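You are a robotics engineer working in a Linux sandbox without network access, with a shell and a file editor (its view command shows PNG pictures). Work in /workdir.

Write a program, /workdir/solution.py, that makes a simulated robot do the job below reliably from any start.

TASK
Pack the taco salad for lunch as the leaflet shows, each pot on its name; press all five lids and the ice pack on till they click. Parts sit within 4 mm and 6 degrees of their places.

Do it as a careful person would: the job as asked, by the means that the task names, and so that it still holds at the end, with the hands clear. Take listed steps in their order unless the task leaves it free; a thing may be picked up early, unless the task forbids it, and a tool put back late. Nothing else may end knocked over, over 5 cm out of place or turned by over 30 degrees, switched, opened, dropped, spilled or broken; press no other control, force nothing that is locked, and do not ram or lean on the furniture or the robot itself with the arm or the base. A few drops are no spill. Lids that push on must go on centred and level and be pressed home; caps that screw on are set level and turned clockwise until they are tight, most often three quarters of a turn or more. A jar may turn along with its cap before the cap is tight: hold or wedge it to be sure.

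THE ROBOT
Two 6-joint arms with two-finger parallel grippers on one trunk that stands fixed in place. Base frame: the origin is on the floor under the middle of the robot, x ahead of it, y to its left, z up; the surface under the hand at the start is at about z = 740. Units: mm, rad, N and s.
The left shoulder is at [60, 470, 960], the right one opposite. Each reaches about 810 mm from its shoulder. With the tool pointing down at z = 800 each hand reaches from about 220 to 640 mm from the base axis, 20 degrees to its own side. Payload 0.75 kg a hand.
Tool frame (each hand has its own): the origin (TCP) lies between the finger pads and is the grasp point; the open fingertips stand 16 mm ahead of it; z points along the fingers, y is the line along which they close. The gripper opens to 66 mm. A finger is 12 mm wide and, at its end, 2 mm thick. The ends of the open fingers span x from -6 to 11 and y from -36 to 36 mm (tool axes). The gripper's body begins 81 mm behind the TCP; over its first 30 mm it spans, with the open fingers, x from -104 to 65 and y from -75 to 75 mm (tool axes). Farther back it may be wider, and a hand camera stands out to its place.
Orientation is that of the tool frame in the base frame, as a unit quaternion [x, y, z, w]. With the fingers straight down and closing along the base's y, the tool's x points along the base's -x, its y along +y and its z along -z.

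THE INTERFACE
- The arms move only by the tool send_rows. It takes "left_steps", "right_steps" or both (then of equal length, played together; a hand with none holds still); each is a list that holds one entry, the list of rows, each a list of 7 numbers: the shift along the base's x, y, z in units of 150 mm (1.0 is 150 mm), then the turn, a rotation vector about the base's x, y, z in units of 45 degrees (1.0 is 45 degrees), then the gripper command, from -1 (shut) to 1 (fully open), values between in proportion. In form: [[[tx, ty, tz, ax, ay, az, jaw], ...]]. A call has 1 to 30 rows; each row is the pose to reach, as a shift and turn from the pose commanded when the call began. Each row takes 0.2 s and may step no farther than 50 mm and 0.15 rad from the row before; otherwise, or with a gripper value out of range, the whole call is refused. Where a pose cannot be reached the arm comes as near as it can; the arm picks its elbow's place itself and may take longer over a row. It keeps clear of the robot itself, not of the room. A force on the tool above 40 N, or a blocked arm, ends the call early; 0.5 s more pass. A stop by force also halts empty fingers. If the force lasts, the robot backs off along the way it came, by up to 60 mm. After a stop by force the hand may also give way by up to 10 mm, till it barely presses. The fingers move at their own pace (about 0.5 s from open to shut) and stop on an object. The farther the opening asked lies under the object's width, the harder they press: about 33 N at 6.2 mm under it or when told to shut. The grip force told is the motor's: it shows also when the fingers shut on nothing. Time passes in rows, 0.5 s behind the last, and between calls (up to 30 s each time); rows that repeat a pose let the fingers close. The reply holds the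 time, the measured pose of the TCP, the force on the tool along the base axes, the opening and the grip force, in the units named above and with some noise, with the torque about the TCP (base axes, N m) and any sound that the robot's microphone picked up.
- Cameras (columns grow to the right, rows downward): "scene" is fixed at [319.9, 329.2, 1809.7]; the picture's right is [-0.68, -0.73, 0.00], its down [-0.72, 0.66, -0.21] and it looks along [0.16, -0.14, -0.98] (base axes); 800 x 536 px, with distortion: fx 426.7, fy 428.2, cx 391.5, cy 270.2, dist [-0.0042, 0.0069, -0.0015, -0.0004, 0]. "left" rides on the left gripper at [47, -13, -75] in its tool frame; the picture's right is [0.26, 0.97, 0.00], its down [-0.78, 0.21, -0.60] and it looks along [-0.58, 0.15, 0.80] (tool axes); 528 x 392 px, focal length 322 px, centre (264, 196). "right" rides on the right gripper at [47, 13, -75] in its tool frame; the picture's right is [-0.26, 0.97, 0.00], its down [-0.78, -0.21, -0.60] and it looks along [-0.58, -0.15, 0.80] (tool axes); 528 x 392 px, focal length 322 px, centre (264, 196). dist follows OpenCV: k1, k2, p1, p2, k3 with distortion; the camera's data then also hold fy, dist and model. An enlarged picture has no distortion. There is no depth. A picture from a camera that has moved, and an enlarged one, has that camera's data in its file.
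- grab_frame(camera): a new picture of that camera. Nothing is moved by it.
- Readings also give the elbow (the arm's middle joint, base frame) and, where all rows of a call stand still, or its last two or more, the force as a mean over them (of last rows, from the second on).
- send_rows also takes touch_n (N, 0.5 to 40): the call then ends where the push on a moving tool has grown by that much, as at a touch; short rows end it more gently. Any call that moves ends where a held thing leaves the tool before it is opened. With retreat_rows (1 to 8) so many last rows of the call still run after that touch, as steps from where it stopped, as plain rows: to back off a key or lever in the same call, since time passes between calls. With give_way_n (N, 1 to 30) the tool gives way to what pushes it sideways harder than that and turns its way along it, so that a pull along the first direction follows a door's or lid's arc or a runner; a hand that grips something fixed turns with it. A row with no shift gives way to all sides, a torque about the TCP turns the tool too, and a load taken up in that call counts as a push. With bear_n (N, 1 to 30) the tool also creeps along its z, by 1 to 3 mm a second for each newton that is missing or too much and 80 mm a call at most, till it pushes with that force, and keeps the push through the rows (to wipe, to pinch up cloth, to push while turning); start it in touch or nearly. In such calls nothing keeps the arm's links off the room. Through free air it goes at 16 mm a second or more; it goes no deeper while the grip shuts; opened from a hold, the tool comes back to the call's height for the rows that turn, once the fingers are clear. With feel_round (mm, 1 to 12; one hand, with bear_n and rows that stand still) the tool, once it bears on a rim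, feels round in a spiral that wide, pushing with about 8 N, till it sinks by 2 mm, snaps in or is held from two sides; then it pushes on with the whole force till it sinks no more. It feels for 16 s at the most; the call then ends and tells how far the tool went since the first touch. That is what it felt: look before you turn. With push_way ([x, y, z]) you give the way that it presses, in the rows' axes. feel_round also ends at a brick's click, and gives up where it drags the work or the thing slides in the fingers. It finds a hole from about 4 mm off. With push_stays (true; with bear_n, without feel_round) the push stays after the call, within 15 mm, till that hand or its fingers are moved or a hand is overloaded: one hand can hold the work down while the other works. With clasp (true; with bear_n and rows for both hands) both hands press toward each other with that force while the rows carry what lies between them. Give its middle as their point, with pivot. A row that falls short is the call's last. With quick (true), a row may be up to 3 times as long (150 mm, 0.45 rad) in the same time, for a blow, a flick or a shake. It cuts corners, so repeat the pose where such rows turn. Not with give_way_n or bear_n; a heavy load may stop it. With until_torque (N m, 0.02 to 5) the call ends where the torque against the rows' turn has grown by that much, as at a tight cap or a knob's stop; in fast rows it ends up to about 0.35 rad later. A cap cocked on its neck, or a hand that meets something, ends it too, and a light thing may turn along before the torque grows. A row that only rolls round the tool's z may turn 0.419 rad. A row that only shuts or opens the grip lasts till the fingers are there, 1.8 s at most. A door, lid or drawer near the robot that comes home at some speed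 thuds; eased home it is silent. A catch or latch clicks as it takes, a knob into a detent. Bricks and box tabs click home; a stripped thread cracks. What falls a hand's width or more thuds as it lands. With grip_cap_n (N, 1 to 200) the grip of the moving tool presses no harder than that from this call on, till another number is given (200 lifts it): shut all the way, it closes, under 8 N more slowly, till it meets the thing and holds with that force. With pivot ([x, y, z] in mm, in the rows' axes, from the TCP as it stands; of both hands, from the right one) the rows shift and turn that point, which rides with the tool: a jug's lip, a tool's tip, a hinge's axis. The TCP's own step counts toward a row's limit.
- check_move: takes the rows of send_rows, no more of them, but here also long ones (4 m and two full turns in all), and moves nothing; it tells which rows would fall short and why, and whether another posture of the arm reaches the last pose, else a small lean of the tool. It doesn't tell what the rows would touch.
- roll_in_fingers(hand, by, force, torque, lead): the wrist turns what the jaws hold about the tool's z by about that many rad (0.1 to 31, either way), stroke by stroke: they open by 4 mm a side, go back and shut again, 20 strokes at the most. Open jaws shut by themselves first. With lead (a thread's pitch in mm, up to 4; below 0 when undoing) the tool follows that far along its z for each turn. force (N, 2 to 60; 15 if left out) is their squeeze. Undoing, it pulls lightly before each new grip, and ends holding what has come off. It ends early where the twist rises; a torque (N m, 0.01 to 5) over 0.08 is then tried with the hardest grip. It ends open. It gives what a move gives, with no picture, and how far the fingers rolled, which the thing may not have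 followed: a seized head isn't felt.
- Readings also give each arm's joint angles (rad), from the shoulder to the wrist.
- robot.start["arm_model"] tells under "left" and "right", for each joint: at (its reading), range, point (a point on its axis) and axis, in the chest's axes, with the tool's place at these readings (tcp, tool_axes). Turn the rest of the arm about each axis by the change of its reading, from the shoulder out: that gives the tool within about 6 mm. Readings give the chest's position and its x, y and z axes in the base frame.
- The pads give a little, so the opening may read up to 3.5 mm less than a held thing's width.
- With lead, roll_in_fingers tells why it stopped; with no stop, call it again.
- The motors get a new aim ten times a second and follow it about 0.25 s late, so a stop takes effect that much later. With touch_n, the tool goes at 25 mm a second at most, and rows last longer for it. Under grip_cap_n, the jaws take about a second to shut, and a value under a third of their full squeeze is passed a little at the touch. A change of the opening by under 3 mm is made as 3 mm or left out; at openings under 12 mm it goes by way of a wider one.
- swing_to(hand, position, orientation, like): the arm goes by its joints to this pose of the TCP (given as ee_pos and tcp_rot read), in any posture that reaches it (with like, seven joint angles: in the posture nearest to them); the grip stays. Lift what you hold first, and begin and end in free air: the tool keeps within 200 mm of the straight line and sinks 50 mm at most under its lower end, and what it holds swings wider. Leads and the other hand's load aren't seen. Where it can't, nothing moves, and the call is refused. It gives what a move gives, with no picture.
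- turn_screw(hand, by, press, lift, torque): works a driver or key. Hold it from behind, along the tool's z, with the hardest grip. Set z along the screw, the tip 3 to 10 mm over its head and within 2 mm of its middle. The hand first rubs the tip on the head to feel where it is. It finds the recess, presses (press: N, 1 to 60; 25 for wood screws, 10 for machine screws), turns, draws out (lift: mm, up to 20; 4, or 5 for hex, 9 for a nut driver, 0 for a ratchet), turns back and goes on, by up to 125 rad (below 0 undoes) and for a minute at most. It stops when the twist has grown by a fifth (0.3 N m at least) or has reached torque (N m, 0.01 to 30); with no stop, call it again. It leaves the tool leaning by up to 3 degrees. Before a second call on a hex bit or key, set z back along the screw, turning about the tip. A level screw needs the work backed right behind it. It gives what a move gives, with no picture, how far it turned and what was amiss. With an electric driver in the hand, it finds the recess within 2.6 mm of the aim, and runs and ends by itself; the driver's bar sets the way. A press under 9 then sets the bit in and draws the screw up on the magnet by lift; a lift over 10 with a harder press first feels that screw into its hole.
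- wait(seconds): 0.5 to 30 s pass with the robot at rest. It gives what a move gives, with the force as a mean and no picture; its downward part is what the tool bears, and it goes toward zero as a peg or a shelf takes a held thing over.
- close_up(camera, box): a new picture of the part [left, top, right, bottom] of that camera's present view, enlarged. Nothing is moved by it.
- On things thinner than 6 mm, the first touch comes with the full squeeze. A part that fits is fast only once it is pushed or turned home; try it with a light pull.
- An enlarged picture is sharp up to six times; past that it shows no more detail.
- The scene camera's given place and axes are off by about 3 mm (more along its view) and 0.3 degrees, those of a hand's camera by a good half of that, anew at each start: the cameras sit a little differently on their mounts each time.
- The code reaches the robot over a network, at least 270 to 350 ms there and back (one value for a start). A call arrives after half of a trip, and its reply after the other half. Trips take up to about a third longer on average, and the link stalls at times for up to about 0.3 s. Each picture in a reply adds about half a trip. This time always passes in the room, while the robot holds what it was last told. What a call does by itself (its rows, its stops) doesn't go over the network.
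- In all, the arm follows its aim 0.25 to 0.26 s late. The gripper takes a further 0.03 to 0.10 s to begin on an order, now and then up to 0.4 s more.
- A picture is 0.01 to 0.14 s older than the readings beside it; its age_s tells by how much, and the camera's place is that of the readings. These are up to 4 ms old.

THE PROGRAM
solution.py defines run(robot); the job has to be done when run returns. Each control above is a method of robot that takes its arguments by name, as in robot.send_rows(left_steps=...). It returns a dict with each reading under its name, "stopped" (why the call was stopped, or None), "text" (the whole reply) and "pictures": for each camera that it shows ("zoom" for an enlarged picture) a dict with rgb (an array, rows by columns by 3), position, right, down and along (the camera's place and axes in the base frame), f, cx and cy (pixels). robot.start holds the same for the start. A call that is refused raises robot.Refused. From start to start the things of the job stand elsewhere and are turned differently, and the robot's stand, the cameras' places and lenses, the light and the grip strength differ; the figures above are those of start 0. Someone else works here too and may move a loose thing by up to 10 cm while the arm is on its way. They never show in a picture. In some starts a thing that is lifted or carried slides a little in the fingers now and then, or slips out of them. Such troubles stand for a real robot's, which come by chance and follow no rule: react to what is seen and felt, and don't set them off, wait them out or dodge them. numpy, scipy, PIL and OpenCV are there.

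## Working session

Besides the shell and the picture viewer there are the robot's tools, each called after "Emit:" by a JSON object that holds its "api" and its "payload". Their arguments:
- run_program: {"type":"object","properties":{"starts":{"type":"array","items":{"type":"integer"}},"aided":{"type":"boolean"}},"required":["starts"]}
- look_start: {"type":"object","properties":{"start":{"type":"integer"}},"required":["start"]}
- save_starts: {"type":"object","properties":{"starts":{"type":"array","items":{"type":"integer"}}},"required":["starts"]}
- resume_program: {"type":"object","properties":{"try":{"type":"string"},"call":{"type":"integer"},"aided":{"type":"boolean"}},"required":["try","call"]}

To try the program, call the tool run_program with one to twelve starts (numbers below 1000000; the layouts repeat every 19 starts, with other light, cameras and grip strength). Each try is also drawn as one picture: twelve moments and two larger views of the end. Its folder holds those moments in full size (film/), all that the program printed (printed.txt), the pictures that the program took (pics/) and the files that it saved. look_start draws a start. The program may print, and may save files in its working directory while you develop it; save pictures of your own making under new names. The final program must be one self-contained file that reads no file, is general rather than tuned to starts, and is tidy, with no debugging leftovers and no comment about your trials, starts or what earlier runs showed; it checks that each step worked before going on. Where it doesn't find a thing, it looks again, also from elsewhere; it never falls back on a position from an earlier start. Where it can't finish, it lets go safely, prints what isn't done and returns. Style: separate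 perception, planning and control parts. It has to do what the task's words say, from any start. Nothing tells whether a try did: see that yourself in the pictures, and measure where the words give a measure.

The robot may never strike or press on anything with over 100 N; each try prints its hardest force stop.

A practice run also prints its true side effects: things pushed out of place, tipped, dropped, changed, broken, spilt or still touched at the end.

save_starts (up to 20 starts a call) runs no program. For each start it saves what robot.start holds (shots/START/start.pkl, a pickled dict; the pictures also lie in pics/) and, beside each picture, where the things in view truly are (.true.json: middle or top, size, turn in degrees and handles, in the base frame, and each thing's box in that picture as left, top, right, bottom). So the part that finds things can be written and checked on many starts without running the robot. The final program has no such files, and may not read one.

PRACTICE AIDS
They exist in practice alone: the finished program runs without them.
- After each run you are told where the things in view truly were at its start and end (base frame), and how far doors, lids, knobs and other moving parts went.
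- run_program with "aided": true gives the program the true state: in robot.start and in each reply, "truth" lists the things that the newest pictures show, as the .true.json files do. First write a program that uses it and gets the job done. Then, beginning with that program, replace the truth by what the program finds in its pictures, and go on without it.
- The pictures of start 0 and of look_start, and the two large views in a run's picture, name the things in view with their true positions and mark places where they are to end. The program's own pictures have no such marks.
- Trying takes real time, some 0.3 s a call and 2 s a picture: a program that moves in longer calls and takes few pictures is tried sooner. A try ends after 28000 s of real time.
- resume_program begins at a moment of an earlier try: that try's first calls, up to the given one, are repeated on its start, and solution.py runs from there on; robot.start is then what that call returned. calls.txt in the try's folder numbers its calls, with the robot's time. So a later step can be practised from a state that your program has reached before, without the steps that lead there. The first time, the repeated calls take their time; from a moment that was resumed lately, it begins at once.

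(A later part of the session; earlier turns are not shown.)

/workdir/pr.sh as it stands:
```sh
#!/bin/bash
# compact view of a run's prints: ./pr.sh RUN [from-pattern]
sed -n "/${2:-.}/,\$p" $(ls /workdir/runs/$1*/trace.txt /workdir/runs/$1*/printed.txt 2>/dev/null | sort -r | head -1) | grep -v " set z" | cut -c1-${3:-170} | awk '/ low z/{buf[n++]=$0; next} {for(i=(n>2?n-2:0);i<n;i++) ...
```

Emit:
{"api": "run_program", "payload": {"starts": [76,77,82,84,85,88,89,90,92,93,94,98]}}

```text
start 76: the program ran to its end; ended at 1618 s after 764 calls; force stops 0; side effects: none; picture: runs/026_start76/film.png
truly, at the start (base frame, mm): salad tub middle [625.0, 158.0, 785.0], turned -9.0 degrees; pot holder middle [651.0, 387.0, 759.0], turned -95.0 degrees; mince pot middle [426.0, 345.0, 768.0], turned -172.0 degrees; bean pot middle [396.0, 440.0, 768.0], turned -86.0 degrees; tomato pot middle [476.0, 446.0, 768.0], turned -86.0 degrees; cheese pot middle [496.0, 349.0, 768.0], turned 138.0 degrees; travel fork middle [435.0, 30.0, 751.0], turned 97.0 degrees; pot lid middle [508.0, -22.0, 753.0], turned -90.0 degrees; pot lid middle [380.0, -92.0, 753.0], turned 144.0 degrees; pot lid middle [508.0, -166.0, 753.0], turned -90.0 degrees; pot lid middle [508.0, -238.0, 753.0], turned -90.0 degrees; tub lid middle [663.0, -68.0, 751.0], turned -83.0 degrees; ice pack middle [395.0, -249.0, 758.0], turned -25.0 degrees; prep board middle [440.0, 393.0, 743.0], turned -86.0 degrees; prep board middle [463.0, -130.0, 743.0], turned -90.0 degrees
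truly, at the end (base frame, mm): salad tub middle [535.0, 183.0, 785.0], turned -8.0 degrees; travel fork middle [536.0, 183.0, 809.0], turned 172.0 degrees; pot lid middle [486.0, 233.0, 816.0], turned -153.0 degrees; pot lid middle [594.0, 217.0, 816.0], turned -105.0 degrees; pot lid middle [475.0, 151.0, 816.0], turned -112.0 degrees; pot lid middle [584.0, 134.0, 816.0], turned -57.0 degrees; tub lid middle [535.0, 183.0, 833.0], turned -8.0 degrees; ice pack middle [535.0, 183.0, 845.0], turned 171.0 degrees; prep board middle [440.0, 393.0, 743.0], turned -86.0 degrees
The lunch is packed.
END calls 764 sim 1617.8 real 1803 cpu 74 troubles 0

start 77: the program ran to its end; ended at 1716 s after 793 calls; force stops 0; side effects: none; picture: runs/026_start77/film.png
truly, at the start (base frame, mm): salad tub middle [641.0, 150.0, 785.0], turned 12.0 degrees; pot holder middle [664.0, 370.0, 759.0], turned -98.0 degrees; mince pot middle [420.0, 350.0, 768.0], turned -90.0 degrees; bean pot middle [402.0, 428.0, 768.0], turned 76.0 degrees; tomato pot middle [498.0, 420.0, 768.0], turned -111.0 degrees; cheese pot middle [499.0, 313.0, 768.0], turned -177.0 degrees; travel fork middle [443.0, -59.0, 752.0], turned 90.0 degrees; pot lid middle [505.0, -21.0, 753.0], turned -89.0 degrees; pot lid middle [506.0, -93.0, 753.0], turned -89.0 degrees; pot lid middle [507.0, -165.0, 753.0], turned -89.0 degrees; pot lid middle [507.0, -237.0, 753.0], turned -89.0 degrees; tub lid middle [675.0, -105.0, 751.0], turned -87.0 degrees; ice pack middle [405.0, -193.0, 758.0], turned 146.0 degrees; prep board middle [461.0, -130.0, 743.0], turned -89.0 degrees; prep board middle [460.0, 400.0, 743.0], turned -90.0 degrees
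truly, at the end (base frame, mm): salad tub middle [534.0, 186.0, 785.0], turned 0.0 degrees; tub lid middle [534.0, 186.0, 833.0], turned 0.0 degrees; ice pack middle [534.0, 186.0, 845.0], turned 0.0 degrees; prep board middle [460.0, 400.0, 743.0], turned -90.0 degrees
The lunch is packed.
END calls 793 sim 1715.3 real 1883 cpu 75 troubles 0

start 82: the program ran to its end; ended at 1412 s after 655 calls; force stops 0; side effects: none; picture: runs/026_start82/film.png
truly, at the start (base frame, mm): salad tub middle [532.0, 50.0, 785.0], turned 101.0 degrees; pot holder middle [587.0, 296.0, 759.0], turned -88.0 degrees; mince pot middle [319.0, 271.0, 766.0], turned -4.0 degrees; bean pot middle [345.0, 358.0, 768.0], turned -30.0 degrees; tomato pot middle [376.0, 198.0, 768.0], turned -117.0 degrees; cheese pot middle [453.0, 226.0, 768.0], turned 56.0 degrees; travel fork middle [346.0, -124.0, 752.0], turned -71.0 degrees; pot lid middle [452.0, -121.0, 753.0], turned -88.0 degrees; pot lid middle [454.0, -193.0, 753.0], turned -88.0 degrees; pot lid middle [465.0, -261.0, 753.0], turned -92.0 degrees; pot lid middle [459.0, -337.0, 753.0], turned -88.0 degrees; tub lid middle [608.0, -206.0, 751.0], turned -90.0 degrees; ice pack middle [336.0, -316.0, 758.0], turned -65.0 degrees; prep board middle [410.0, -230.0, 743.0], turned -88.0 degrees; prep board middle [410.0, 300.0, 743.0], turned -90.0 degrees
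truly, at the end (base frame, mm): salad tub middle [393.0, 46.0, 785.0], turned 78.0 degrees; pot holder middle [392.0, 46.0, 793.0], turned -102.0 degrees; mince pot middle [443.0, 92.0, 798.0], turned 17.0 degrees; bean pot middle [421.0, -16.0, 798.0], turned -54.0 degrees; tomato pot middle [362.0, 109.0, 798.0], turned -29.0 degrees; cheese pot middle [339.0, 0.0, 798.0], turned -73.0 degrees; travel fork middle [393.0, 48.0, 809.0], turned -102.0 degrees; pot lid middle [362.0, 109.0, 816.0], turned -59.0 degrees; pot lid middle [443.0, 92.0, 816.0], turned -54.0 degrees; tub lid middle [393.0, 46.0, 833.0], turned -102.0 degrees; ice pack middle [393.0, 46.0, 845.0], turned -102.0 degrees; prep board middle [410.0, 300.0, 743.0], turned -90.0 degrees; prep board middle [411.0, -229.0, 743.0], turned -88.0 degrees
Trouble: the pot lid is not seen where it should be
The lunch is packed.
END calls 655 sim 1411.5 real 1600 cpu 71 troubles 1

start 84: the program ran to its end; ended at 1421 s after 646 calls; force stops 0; side effects: none; picture: runs/026_start84/film.png
truly, at the start (base frame, mm): salad tub middle [574.0, 69.0, 785.0], turned 173.0 degrees; pot holder middle [606.0, 300.0, 759.0], turned -90.0 degrees; mince pot middle [370.0, 250.0, 768.0], turned -90.0 degrees; bean pot middle [381.0, 313.0, 768.0], turned -80.0 degrees; tomato pot middle [458.0, 312.0, 768.0], turned -141.0 degrees; cheese pot middle [478.0, 200.0, 768.0], turned -2.0 degrees; travel fork middle [368.0, -116.0, 752.0], turned 94.0 degrees; pot lid middle [446.0, -110.0, 753.0], turned -88.0 degrees; pot lid middle [449.0, -182.0, 753.0], turned -88.0 degrees; pot lid middle [452.0, -254.0, 753.0], turned -88.0 degrees; pot lid middle [455.0, -326.0, 753.0], turned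 -88.0 degrees; tub lid middle [619.0, -164.0, 751.0], turned -92.0 degrees; ice pack middle [369.0, -301.0, 758.0], turned -88.0 degrees; prep board middle [405.0, -220.0, 743.0], turned -88.0 degrees; prep board middle [410.0, 300.0, 743.0], turned -90.0 degrees
truly, at the end (base frame, mm): salad tub middle [401.0, 56.0, 785.0], turned -174.0 degrees; pot holder middle [402.0, 56.0, 793.0], turned 6.0 degrees; mince pot middle [343.0, 91.0, 798.0], turned -154.0 degrees; bean pot middle [451.0, 103.0, 798.0], turned 0.0 degrees; tomato pot middle [352.0, 9.0, 798.0], turned 124.0 degrees; cheese pot middle [461.0, 19.0, 798.0], turned -13.0 degrees; travel fork middle [402.0, 56.0, 809.0], turned 6.0 degrees; pot lid middle [451.0, 103.0, 816.0], turned -93.0 degrees; tub lid middle [401.0, 56.0, 833.0], turned -174.0 degrees; ice pack middle [401.0, 55.0, 846.0], turned -173.0 degrees; prep board middle [410.0, 300.0, 743.0], turned -90.0 degrees; prep board middle [405.0, -220.0, 743.0], turned -88.0 degrees
Trouble: the beans pot is not seen where it should be
The lunch is packed.
END calls 646 sim 1420.6 real 1602 cpu 70 troubles 1

start 85: the program ran to its end; ended at 2290 s after 1326 calls; force stops 0; side effects: none; picture: runs/026_start85/film.png
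truly, at the start (base frame, mm): salad tub middle [538.0, 193.0, 785.0], turned 172.0 degrees; pot holder middle [570.0, 410.0, 759.0], turned -99.0 degrees; mince pot middle [302.0, 424.0, 768.0], turned -129.0 degrees; bean pot middle [320.0, 500.0, 768.0], turned -90.0 degrees; tomato pot middle [408.0, 498.0, 768.0], turned 86.0 degrees; cheese pot middle [390.0, 367.0, 768.0], turned 85.0 degrees; travel fork middle [281.0, 8.0, 752.0], turned 65.0 degrees; pot lid middle [401.0, 42.0, 753.0], turned -90.0 degrees; pot lid middle [401.0, -30.0, 753.0], turned -90.0 degrees; pot lid middle [401.0, -102.0, 753.0], turned -90.0 degrees; pot lid middle [401.0, -174.0, 753.0], turned -90.0 degrees; tub lid middle [560.0, -153.0, 751.0], turned -80.0 degrees; ice pack middle [316.0, -146.0, 758.0], turned -90.0 degrees; prep board middle [356.0, -66.0, 743.0], turned -90.0 degrees; prep board middle [360.0, 450.0, 743.0], turned -90.0 degrees
truly, at the end (base frame, mm): salad tub middle [344.0, 188.0, 785.0], turned -175.0 degrees; pot holder middle [345.0, 187.0, 793.0], turned -175.0 degrees; tub lid middle [347.0, 193.0, 840.0], turned -177.0 degrees; ice pack middle [317.0, -146.0, 758.0], turned -90.0 degrees; prep board middle [360.0, 450.0, 743.0], turned -90.0 degrees
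Trouble: the tub lid is not seen where it should be
Trouble: the tub lid is not seen where it should be
Trouble: the tub is not seen where it should be
Trouble: the tub is not seen where it should be
...
Trouble: the tub is not seen where it should be
Trouble: the tub is not seen where it should be
Not packed: tub lid, ice pack
END calls 1326 sim 2289.6 real 2549 cpu 288 troubles 7

start 88: the program ran to its end; ended at 1526 s after 703 calls; force stops 0; side effects: none; picture: runs/026_start88/film.png
truly, at the start (base frame, mm): salad tub middle [577.0, 45.0, 785.0], turned -14.0 degrees; pot holder middle [614.0, 266.0, 759.0], turned -85.0 degrees; mince pot middle [341.0, 268.0, 768.0], turned 47.0 degrees; bean pot middle [370.0, 350.0, 768.0], turned -90.0 degrees; tomato pot middle [484.0, 352.0, 768.0], turned 3.0 degrees; cheese pot middle [454.0, 213.0, 768.0], turned 160.0 degrees; travel fork middle [342.0, -92.0, 752.0], turned 80.0 degrees; pot lid middle [458.0, -122.0, 753.0], turned -90.0 degrees; pot lid middle [458.0, -194.0, 753.0], turned -90.0 degrees; pot lid middle [458.0, -266.0, 753.0], turned -90.0 degrees; pot lid middle [481.0, -344.0, 753.0], turned -48.0 degrees; tub lid middle [632.0, -301.0, 751.0], turned 82.0 degrees; ice pack middle [372.0, -348.0, 758.0], turned -73.0 degrees; prep board middle [413.0, -230.0, 743.0], turned -90.0 degrees; prep board middle [410.0, 300.0, 743.0], turned -90.0 degrees
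truly, at the end (base frame, mm): salad tub middle [470.0, 21.0, 785.0], turned 9.0 degrees; pot holder middle [472.0, 22.0, 793.0], turned -171.0 degrees; mince pot middle [532.0, -10.0, 798.0], turned -4.0 degrees; bean pot middle [424.0, -27.0, 798.0], turned 142.0 degrees; tomato pot middle [519.0, 71.0, 798.0], turned -32.0 degrees; cheese pot middle [412.0, 56.0, 798.0], turned 82.0 degrees; travel fork middle [471.0, 21.0, 809.0], turned -172.0 degrees; pot lid middle [519.0, 71.0, 816.0], turned -172.0 degrees; tub lid middle [470.0, 21.0, 833.0], turned 8.0 degrees; ice pack middle [470.0, 21.0, 846.0], turned -171.0 degrees; prep board middle [410.0, 300.0, 743.0], turned -90.0 degrees; prep board middle [412.0, -228.0, 743.0], turned -90.0 degrees
Trouble: the tub is not seen where it should be
The lunch is packed.
END calls 703 sim 1526.2 real 1720 cpu 82 troubles 1

start 89: the program ran to its end; ended at 1321 s after 629 calls; force stops 0; side effects: none; picture: runs/026_start89/film.png
truly, at the start (base frame, mm): salad tub middle [589.0, 46.0, 785.0], turned -174.0 degrees; pot holder middle [593.0, 300.0, 759.0], turned -89.0 degrees; mince pot middle [360.0, 208.0, 768.0], turned 149.0 degrees; bean pot middle [341.0, 330.0, 768.0], turned 93.0 degrees; tomato pot middle [455.0, 333.0, 768.0], turned -92.0 degrees; cheese pot middle [472.0, 258.0, 768.0], turned -72.0 degrees; travel fork middle [360.0, -148.0, 752.0], turned 124.0 degrees; pot lid middle [458.0, -122.0, 753.0], turned -90.0 degrees; pot lid middle [458.0, -194.0, 753.0], turned -90.0 degrees; pot lid middle [458.0, -266.0, 753.0], turned -90.0 degrees; pot lid middle [458.0, -338.0, 753.0], turned -90.0 degrees; tub lid middle [616.0, -249.0, 751.0], turned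 -86.0 degrees; ice pack middle [347.0, -299.0, 758.0], turned 56.0 degrees; prep board middle [413.0, 285.0, 743.0], turned -92.0 degrees; prep board middle [413.0, -230.0, 743.0], turned -90.0 degrees
truly, at the end (base frame, mm): salad tub middle [406.0, 29.0, 785.0], turned -173.0 degrees; pot holder middle [406.0, 28.0, 793.0], turned 7.0 degrees; mince pot middle [346.0, 62.0, 798.0], turned 82.0 degrees; bean pot middle [455.0, 75.0, 798.0], turned -149.0 degrees; tomato pot middle [357.0, -19.0, 798.0], turned 170.0 degrees; cheese pot middle [465.0, -8.0, 798.0], turned -97.0 degrees; travel fork middle [406.0, 28.0, 809.0], turned 6.0 degrees; pot lid middle [455.0, 75.0, 816.0], turned -92.0 degrees; pot lid middle [465.0, -8.0, 816.0], turned -39.0 degrees; tub lid middle [406.0, 29.0, 833.0], turned -173.0 degrees; ice pack middle [406.0, 29.0, 846.0], turned 7.0 degrees; prep board middle [413.0, 285.0, 743.0], turned -92.0 degrees; prep board middle [413.0, -230.0, 743.0], turned -90.0 degrees
Trouble: the tub is not seen where it should be
The lunch is packed.
END calls 629 sim 1321.0 real 1481 cpu 72 troubles 1

start 90: the program ran to its end; ended at 1323 s after 614 calls; force stops 0; side effects: none; picture: runs/026_start90/film.png
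truly, at the start (base frame, mm): salad tub middle [529.0, 55.0, 785.0], turned 24.0 degrees; pot holder middle [600.0, 295.0, 759.0], turned -90.0 degrees; mince pot middle [344.0, 228.0, 768.0], turned -44.0 degrees; bean pot middle [350.0, 331.0, 768.0], turned -130.0 degrees; tomato pot middle [453.0, 355.0, 768.0], turned -87.0 degrees; cheese pot middle [429.0, 270.0, 768.0], turned 15.0 degrees; travel fork middle [373.0, -164.0, 752.0], turned -90.0 degrees; pot lid middle [458.0, -122.0, 753.0], turned -90.0 degrees; pot lid middle [458.0, -194.0, 753.0], turned -90.0 degrees; pot lid middle [458.0, -266.0, 753.0], turned -90.0 degrees; pot lid middle [458.0, -338.0, 753.0], turned -90.0 degrees; tub lid middle [643.0, -307.0, 751.0], turned -58.0 degrees; ice pack middle [326.0, -309.0, 758.0], turned -105.0 degrees; prep board middle [413.0, -230.0, 743.0], turned -90.0 degrees; prep board middle [415.0, 303.0, 743.0], turned -87.0 degrees
truly, at the end (base frame, mm): salad tub middle [390.0, 16.0, 785.0], turned 0.0 degrees; pot holder middle [391.0, 15.0, 793.0], turned 0.0 degrees; mince pot middle [336.0, 56.0, 798.0], turned -120.0 degrees; bean pot middle [445.0, 56.0, 798.0], turned -18.0 degrees; tomato pot middle [336.0, -28.0, 798.0], turned 169.0 degrees; cheese pot middle [447.0, -27.0, 798.0], turned 2.0 degrees; travel fork middle [392.0, 15.0, 809.0], turned 0.0 degrees; pot lid middle [445.0, 56.0, 816.0], turned -80.0 degrees; pot lid middle [336.0, 56.0, 816.0], turned -15.0 degrees; pot lid middle [447.0, -27.0, 816.0], turned -51.0 degrees; tub lid middle [390.0, 16.0, 833.0], turned 0.0 degrees; ice pack middle [390.0, 16.0, 845.0], turned -180.0 degrees; prep board middle [415.0, 303.0, 743.0], turned -87.0 degrees; prep board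 middle [409.0, -228.0, 743.0], turned -89.0 degrees
The lunch is packed.
END calls 614 sim 1323.2 real 1525 cpu 64 troubles 0

start 92: the program ran to its end; ended at 1335 s after 635 calls; force stops 0; side effects: none; picture: runs/026_start92/film.png
truly, at the start (base frame, mm): salad tub middle [470.0, 52.0, 785.0], turned -89.0 degrees; pot holder middle [554.0, 283.0, 759.0], turned -88.0 degrees; mince pot middle [273.0, 201.0, 766.0], turned 22.0 degrees; bean pot middle [281.0, 337.0, 768.0], turned -16.0 degrees; tomato pot middle [354.0, 331.0, 768.0], turned -69.0 degrees; cheese pot middle [421.0, 216.0, 768.0], turned -130.0 degrees; travel fork middle [312.0, -163.0, 752.0], turned -87.0 degrees; pot lid middle [395.0, -116.0, 753.0], turned -87.0 degrees; pot lid middle [399.0, -188.0, 753.0], turned -87.0 degrees; pot lid middle [403.0, -260.0, 753.0], turned -87.0 degrees; pot lid middle [416.0, -335.0, 753.0], turned -66.0 degrees; tub lid middle [562.0, -204.0, 751.0], turned -93.0 degrees; ice pack middle [321.0, -309.0, 758.0], turned -87.0 degrees; prep board middle [356.0, -227.0, 743.0], turned -87.0 degrees; prep board middle [360.0, 300.0, 743.0], turned -90.0 degrees
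truly, at the end (base frame, mm): salad tub middle [326.0, 39.0, 785.0], turned -88.0 degrees; pot holder middle [328.0, 38.0, 793.0], turned -88.0 degrees; mince pot middle [368.0, 95.0, 798.0], turned -153.0 degrees; bean pot middle [371.0, -16.0, 798.0], turned -60.0 degrees; tomato pot middle [285.0, 91.0, 798.0], turned -3.0 degrees; cheese pot middle [287.0, -18.0, 798.0], turned 126.0 degrees; travel fork middle [328.0, 38.0, 810.0], turned -89.0 degrees; pot lid middle [368.0, 95.0, 816.0], turned -92.0 degrees; pot lid middle [285.0, 91.0, 816.0], turned -96.0 degrees; pot lid middle [371.0, -16.0, 816.0], turned -144.0 degrees; pot lid middle [287.0, -18.0, 816.0], turned 57.0 degrees; tub lid middle [326.0, 39.0, 833.0], turned -88.0 degrees; ice pack middle [326.0, 39.0, 845.0], turned -89.0 degrees; prep board middle [360.0, 300.0, 743.0], turned -90.0 degrees; prep board middle [356.0, -227.0, 743.0], turned -87.0 degrees
The lunch is packed.
END calls 635 sim 1334.5 real 1540 cpu 68 troubles 0

start 93: the program ran to its end; ended at 1276 s after 620 calls; force stops 0; side effects: none; picture: runs/026_start93/film.png
truly, at the start (base frame, mm): salad tub middle [571.0, 59.0, 785.0], turned 156.0 degrees; pot holder middle [623.0, 298.0, 759.0], turned -96.0 degrees; mince pot middle [349.0, 216.0, 768.0], turned 13.0 degrees; bean pot middle [329.0, 329.0, 768.0], turned -49.0 degrees; tomato pot middle [432.0, 353.0, 768.0], turned -92.0 degrees; cheese pot middle [429.0, 253.0, 768.0], turned -92.0 degrees; travel fork middle [348.0, -151.0, 752.0], turned -114.0 degrees; pot lid middle [458.0, -122.0, 753.0], turned -90.0 degrees; pot lid middle [458.0, -194.0, 753.0], turned -90.0 degrees; pot lid middle [458.0, -266.0, 753.0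], turned -90.0 degrees; pot lid middle [458.0, -338.0, 753.0], turned -90.0 degrees; tub lid middle [635.0, -283.0, 751.0], turned -172.0 degrees; ice pack middle [339.0, -294.0, 758.0], turned 70.0 degrees; prep board middle [390.0, 304.0, 743.0], turned -92.0 degrees; prep board middle [413.0, -230.0, 743.0], turned -90.0 degrees
truly, at the end (base frame, mm): salad tub middle [407.0, 19.0, 785.0], turned -180.0 degrees; pot holder middle [408.0, 19.0, 793.0], turned 0.0 degrees; mince pot middle [353.0, 60.0, 798.0], turned -61.0 degrees; bean pot middle [462.0, 61.0, 798.0], turned -83.0 degrees; tomato pot middle [354.0, -22.0, 798.0], turned 164.0 degrees; cheese pot middle [463.0, -24.0, 798.0], turned -105.0 degrees; travel fork middle [408.0, 20.0, 809.0], turned 0.0 degrees; pot lid middle [462.0, 61.0, 816.0], turned -98.0 degrees; pot lid middle [353.0, 60.0, 816.0], turned -67.0 degrees; pot lid middle [463.0, -24.0, 816.0], turned -53.0 degrees; tub lid middle [407.0, 19.0, 833.0], turned -180.0 degrees; ice pack middle [407.0, 19.0, 846.0], turned 0.0 degrees; prep board middle [390.0, 304.0, 743.0], turned -92.0 degrees; prep board middle [411.0, -228.0, 743.0], turned -89.0 degrees
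The lunch is packed.
END calls 620 sim 1275.4 real 1452 cpu 62 troubles 0

start 94: the program ran to its end; ended at 1801 s after 844 calls; force stops 0; side effects: none; picture: runs/026_start94/film.png
truly, at the start (base frame, mm): salad tub middle [604.0, 149.0, 785.0], turned -89.0 degrees; pot holder middle [678.0, 405.0, 759.0], turned -90.0 degrees; mince pot middle [409.0, 344.0, 768.0], turned -152.0 degrees; bean pot middle [451.0, 416.0, 768.0], turned -172.0 degrees; tomato pot middle [530.0, 440.0, 768.0], turned -102.0 degrees; cheese pot middle [543.0, 338.0, 768.0], turned 81.0 degrees; travel fork middle [438.0, 28.0, 751.0], turned 93.0 degrees; pot lid middle [509.0, -23.0, 753.0], turned -89.0 degrees; pot lid middle [510.0, -95.0, 753.0], turned -89.0 degrees; pot lid middle [511.0, -167.0, 753.0], turned -89.0 degrees; pot lid middle [512.0, -239.0, 753.0], turned -89.0 degrees; tub lid middle [658.0, -107.0, 751.0], turned -89.0 degrees; ice pack middle [404.0, -155.0, 758.0], turned -32.0 degrees; prep board middle [465.0, -132.0, 743.0], turned -89.0 degrees; prep board middle [481.0, 400.0, 743.0], turned -102.0 degrees
truly, at the end (base frame, mm): salad tub middle [540.0, 159.0, 785.0], turned -76.0 degrees; mince pot middle [569.0, 221.0, 798.0], turned -95.0 degrees; tub lid middle [540.0, 159.0, 833.0], turned -76.0 degrees; ice pack middle [540.0, 159.0, 845.0], turned 104.0 degrees; prep board middle [481.0, 400.0, 743.0], turned -102.0 degrees
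The lunch is packed.
END calls 844 sim 1800.7 real 1987 cpu 81 troubles 0

start 98: the program ran to its end; ended at 1853 s after 853 calls; force stops 0; side effects: none; picture: runs/026_start98/film.png
truly, at the start (base frame, mm): salad tub middle [568.0, 89.0, 785.0], turned -172.0 degrees; pot holder middle [650.0, 345.0, 759.0], turned -90.0 degrees; mince pot middle [376.0, 285.0, 767.0], turned 84.0 degrees; bean pot middle [394.0, 381.0, 768.0], turned -48.0 degrees; tomato pot middle [507.0, 401.0, 768.0], turned -92.0 degrees; cheese pot middle [526.0, 326.0, 768.0], turned -117.0 degrees; travel fork middle [412.0, -119.0, 752.0], turned -87.0 degrees; pot lid middle [474.0, -67.0, 753.0], turned -77.0 degrees; pot lid middle [499.0, -144.0, 753.0], turned -87.0 degrees; pot lid middle [503.0, -216.0, 753.0], turned -87.0 degrees; pot lid middle [507.0, -288.0, 753.0], turned -87.0 degrees; tub lid middle [706.0, -169.0, 751.0], turned 7.0 degrees; ice pack middle [421.0, -265.0, 758.0], turned -87.0 degrees; prep board middle [456.0, -183.0, 743.0], turned -87.0 degrees
truly, at the end (base frame, mm): salad tub middle [512.0, 121.0, 785.0], turned -161.0 degrees; mince pot middle [576.0, 99.0, 798.0], turned 13.0 degrees; bean pot middle [474.0, 63.0, 798.0], turned -131.0 degrees; cheese pot middle [445.0, 143.0, 798.0], turned 158.0 degrees; tub lid middle [512.0, 121.0, 833.0], turned 19.0 degrees; ice pack middle [512.0, 121.0, 845.0], turned -161.0 degrees; prep board middle [465.0, 353.0, 743.0], turned -92.0 degrees
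The lunch is packed.
END calls 853 sim 1853.0 real 2035 cpu 89 troubles 0
```

```bash
cd /workdir; ./pr.sh 026_start85 "carry tub lid" 160 | grep -vE "see (pot lid|ice|grey|wooden)|find (grey|wooden)" | head -90
```

```text
STEP #538 t 1090 carry tub lid
 PLAN tub lid [559.4 -155.2 739.9 y100 t0.0] right cost 11.5 lean 30 pt (-57, -12, 17) head 10 stop False cpu 1.2
   #543 see tub True *187/242 188/242 [-1.1 -1.2 -0.1  0.2  0.1  0.4] -> [344.0 187.4 739.9 y-175 t0.0]
   #545 see tub True *66/91 64/90 [-0.2 -0.6 -0.  -0.   0.1 -0.1] -> [344.0 187.1 739.9 y-175 t0.0]
   #548 see tub lid True *282/283 [-0.8  2.4  1.3  0.2 -0.2  0.2] -> [558.9 -155.1 739.9 y100 t0.0]
   #551 see tub lid True *94/116 94/116 [ 0.1  0.1 -0.1 -0.2  0.2 -0. ] -> [558.9 -155.1 739.9 y100 t0.0]
  #555 r low z 778.0 err [ 0.3 -0.3  0.7 -0.  -0.  -0.4] F [-1.5 -1.7  0.4]
  #556 r low z 770.6 err [ 0.3 -0.6  0.1 -0.1 -0.  -0.1] F [ 1.3  0.7  1. ]
  #557 r shut -> 2.1
   #559 see tub lid(held) True *42/51 39/51 46/60 [-3.2 -0.8  0.3 -0.4  2.6 -0.5] -> [555.4 -156.0 762.5 y99 t2.6]
   #564 see tub lid(held) False 25/56 31/61 31/59  -> [343.7 185.3 832.9 y-175 t0.5]
Trouble: the tub lid is not seen where it should be
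STEP #564 t 1152 take_stock
   #568 see tub lid(held) True *43/51 47/58 45/64 [-1.5 -0.1  0.2  0.2  0.9 -0.2] -> [557.6 -157.2 754.8 y99 t0.6]
  #571 r low z 772.5 err [ 1.1  0.4  2.3  0.2 -0.1  0. ] F [-1.8 -2.9  0.4]
  #572 r low z 771.8 err [ 0.7  0.7  2.7  0.2 -0.   0.4] F [ 0.2  0.   1.2]
  #573 r push 6 off [ 0.3  0.1 -2.   0.3  0.1 -0.2] F [-1.3 -1.3  6. ]
  #574 r low z 770.0 err [ 1.4  0.9  4.1  0.2 -0.4  0.1] F [-2.8 -3.1  3.5]
  #575 r push 6 off [ 1.4  1.1 -0.2  0.1 -0.4  0.1] F [-2.6 -2.5  7.2]
   #592 see tub lid True 361/367  -> [560.6 -153.9 739.9 y100 t0.0]
   #592 see holder True 415/460 415/460  -> [345.0 187.6 773.9 y-175 t0.0]
STEP #592 t 1194 carry tub lid
 PLAN tub lid [560.6 -153.9 739.9 y100 t0.0] right cost 15.2 lean 30 pt (-57, -12, 17) head 10 stop False cpu 1.9
   #595 see tub True *190/242 191/242 [ 0.1  0.5  0.1  0.2  0.   0. ] -> [343.8 187.0 739.9 y-175 t0.0]
   #597 see tub True *65/91 65/92 [ 0.  -0.3 -0.1  0.   0.1 -0. ] -> [343.9 187.0 739.9 y-175 t0.0]
   #600 see tub lid True *296/299 [-0.2  7.7  0.2  0.3  0.   0.2] -> [560.2 -150.1 740.1 y100 t0.2]
   #603 see tub lid True *93/115 93/115 [ 0.1 -0.6  0.1 -0.2 -0.1 -0.1] -> [560.2 -150.3 740.1 y100 t0.1]
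  #608 r low z 776.6 err [ 0.4 -0.1  1.6 -0.  -0.1 -0.3] F [ 0.4  0.9  0. ]
  #609 r low z 771.3 err [ 0.2  0.4  0.5  0.  -0.   0.3] F [ 0.   0.9  0. ]
  #610 r shut -> 2.1
   #612 see tub lid(held) True 36/54 *48/63 46/51 [-3.1 -0.8 -0.1 -0.7  4.  -0.7] -> [556.4 -151.8 763.8 y99 t4.1]
   #617 see tub lid(held) False 29/58 32/63 31/61  -> [344.1 185.0 833.6 y-175 t0.2]
Trouble: the tub lid is not seen where it should be
STEP #617 t 1261 take_stock
   #622 see tub lid(held) True 50/65 50/67 *53/65 [ 1.6 -0.4 -1.2  1.8  1.1  2.4] -> [560.6 -149.7 752.3 y102 t2.0]
  #624 r low z 776.4 err [-0.8 -0.7  0.8  0.   0.2 -0.3] F [-2.6 -3.4 -0.3]
  #625 r low z 775.3 err [ 0.2  0.3  2.2  0.3 -0.1 -0.1] F [-0.7 -1.3 -0.9]
  #626 r push 6 off [ 0.1  0.6 -0.7  0.5 -0.1 -0.2] F [ 1.   1.7  4. ]
  #627 r low z 774.3 err [ 0.5  0.8  3.8  0.4 -0.2 -0.1] F [ 0.6  0.9  0.6]
  #628 r push 8 off [-0.4 -0.2 -3.6  0.3  0.2 -0.3] F [ 1.1  0.2  4.6]
  #629 r low z 771.5 err [ 2.3  2.1  5.1  0.4 -0.4 -0. ] F [ 1.7  1.5  0. ]
  #630 r push 8 off [ 1.4  1.7 -0.9  0.3 -0.2 -0. ] F [ 0.5 -0.3  7. ]
  #631 r low z 770.7 err [ 1.5  1.8  4.4  0.4 -0.5 -0. ] F [ 1.4  1.7  2.6]
  #632 r push 8 off [ 1.5  1.8 -0.1  0.4 -0.5  0.1] F [ 0.6  0.3  7.2]
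   #649 see tub lid True 362/367  -> [562.0 -148.2 740.2 y100 t0.0]
   #649 see holder True 418/460 417/460  -> [345.4 185.0 773.9 y-175 t0.0]
STEP #649 t 1310 carry tub lid
 PLAN tub lid [562.0 -148.2 740.2 y100 t0.0] right cost 5.9 lean 24 pt (-57, 0, 17) head 10 stop [542.8 13.2 740.0 y90 t0.0] cpu 1.9
   #651 see tub lid True *184/186 [-1.1 -1.5 -0.1 -0.2  0.1 -1.4] -> [561.3 -149.1 740.2 y99 t0.2]
   #654 see tub lid True *65/73 66/74 [ 1.  -0.2 -0.9  0.1 -0.1  0. ] -> [561.7 -149.1 739.7 y99 t0.1]
  #658 r low z 771.9 err [ 0.1  0.6  1.6 -0.   0.  -0.2] F [-3.  -1.5 -0.6]
  #659 r low z 771.0 err [ 0.2  0.7  0.7  0.1 -0.1 -0. ] F [ 1.5  1.   0.3]
  #660 r shut -> 2.1
   #662 see tub lid(held) True *31/45 31/46 31/45 [ 0.5  0.1 -0.5 -0.2 -0.2 -0. ] -> [561.6 -149.4 763.8 y99 t0.3]
   #667 see tub lid(held) True *35/48 36/49 35/48 [ 1.9 -0.2 -1.4 -0.6  1.  -0.1] -> [541.9 13.4 753.6 y90 t1.0]
  #670 r low z 771.2 err [ 0.5  0.9  0.8  0.2  0.  -0.1] F [-0.1  0.1  0.7]
  #671 r low z 771.1 err [ 1.2  1.8  3.6  0.2 -0.6  0. ] F [-0.1  0.5  3.4]
  #672 r push 6 off [ 1.2  1.8 -0.1  0.3 -0.6  0.1] F [ 2.2  2.3  7.3]
STEP #676 t 1378 carry tub lid
 PLAN tub lid [544.2 15.2 739.8 y90 t0.0] left cost 5.1 lean 18 pt (-57, 0, 17) head 0 stop False cpu 0.0
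   #681 see tub True *135/165 133/165 [-0.1  1.3 -0.2  0.2  0.  -0.1] -> [344.2 185.1 739.9 y-175 t0.0]
   #683 see tub True *61/81 62/81 [ 0.   0.5 -0.2 -0.  -0.1  0.1] -> [344.2 185.2 739.9 y-175 t0.0]
   #686 see tub lid True *186/188 [-1.2  0.7  0.7  0.1  0.2  0.2] -> [543.3 15.7 740.4 y90 t0.2]
   #689 see tub lid True *74/79 [ 0.5  0.5 -0.4 -0.1 -0.1 -0.3] -> [543.6 15.8 740.1 y90 t0.1]
  #694 l low z 779.0 err [ 0.4 -1.1  3.2 -0.3 -0.3  0.1] F [-2.3  2.2 -0.9]
  #695 l push 6 off [-1.3  1.1 -7.3  0.4  0.4  0.2] F [-0.8  0.8  1.3]
  #696 l low z 770.1 err [-0.5 -1.3 -0.4 -0.1  0.  -0.2] F [ 4.  -4.8 -0.1]
  #697 l shut -> 2.1
   #699 see tub lid(held) True *32/38 33/51 38/52 [-0.2 -0.   0.6 -0.2  0.7  0.4] -> [543.2 14.7 762.8 y90 t0.9]
   #705 see tub lid(held) True 32/45 31/44 *44/57 [  3.1  -3.7 -10.1   4.1  -4.3   2.7] -> [347.1 181.2 828.2 y7 t5.5]
   #705 see tub None 0/0  -> [344.4 185.0 739.9 y-175 t0.0]
  #709 l low z 856.5 err [ 3.2 -0.3  2.5 -0.  -0.5  0.2] F [ 3.3 -0.4  1.4]
  #710 l low z 856.2 err [ 3.3 -0.2  2.3 -0.3 -0.5  0.5] F [ 0.5 -0.4 -0.1]
  #711 l push 6 off [ 3.3 -0.1 -0.  -0.4 -0.4  0.4] F [ 4.1 -2.2  5.6]
   #712 see tub lid(held) True *41/63 45/68 37/51 [ 1.7  0.1 -2.3  2.1 -0.7  0.2] -> [348.6 184.2 819.1 y6 t1.5]
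  #712 MISFIT insert tub lid side 4.3 height -0.8 turn 1.6
  #713 l push 0 off [-0.1 -0.1  0.  -0.   0.  -0. ] F [-0.4 -0.1  2.5]
STEP #716 t 1464 inspect tub lid
   #718 see tub False 40/104 39/104  -> [344.4 185.0 739.9 y-175 t0.0]
   #718 see tub lid True 164/171 164/171 *164/171 [-1.5  5.9  9.8 -3.3  3.4 -3.4] -> [346.5 188.5 827.4 y2 t3.1]
  #718 MISFIT inspect tub lid side 3.9 height 9.2 turn 4.0
STEP #718 t 1469 carry tub lid
 PLAN tub lid [346.5 188.5 827.4 y2 t3.1] left cost 0.2 lean 0 pt (0, 0, 17) head 2 stop False cpu 0.0
   #720 see tub None 0/0  -> [344.3 185.2 739.9 y-175 t0.0]
Trouble: the tub is not seen where it should be
STEP #720 t 1475 take_stock
   #732 see tub lid True 216/226  -> [346.5 188.5 827.4 y2 t3.1]
   #732 see holder None 0/0  -> [345.5 185.4 773.9 y-175 t0.0]
   #732 find tub False 0/0 0/0 0/0 0/0 0/0 0/0 0/0 0/0
   #738 see holder None 0/0  -> [345.5 185.4 773.9 y-175 t0.0]
```

```bash
cd /workdir; wc -l src/*
```

```text
   156 src/10_geometry.py
   372 src/20_shapes.py
   187 src/30_fitting.py
   124 src/35_estimation.py
   142 src/40_finding.py
   238 src/45_sight.py
   291 src/50_control.py
   379 src/60_planning.py
   197 src/65_handling.py
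   238 src/70_job.py
  2324 total
```

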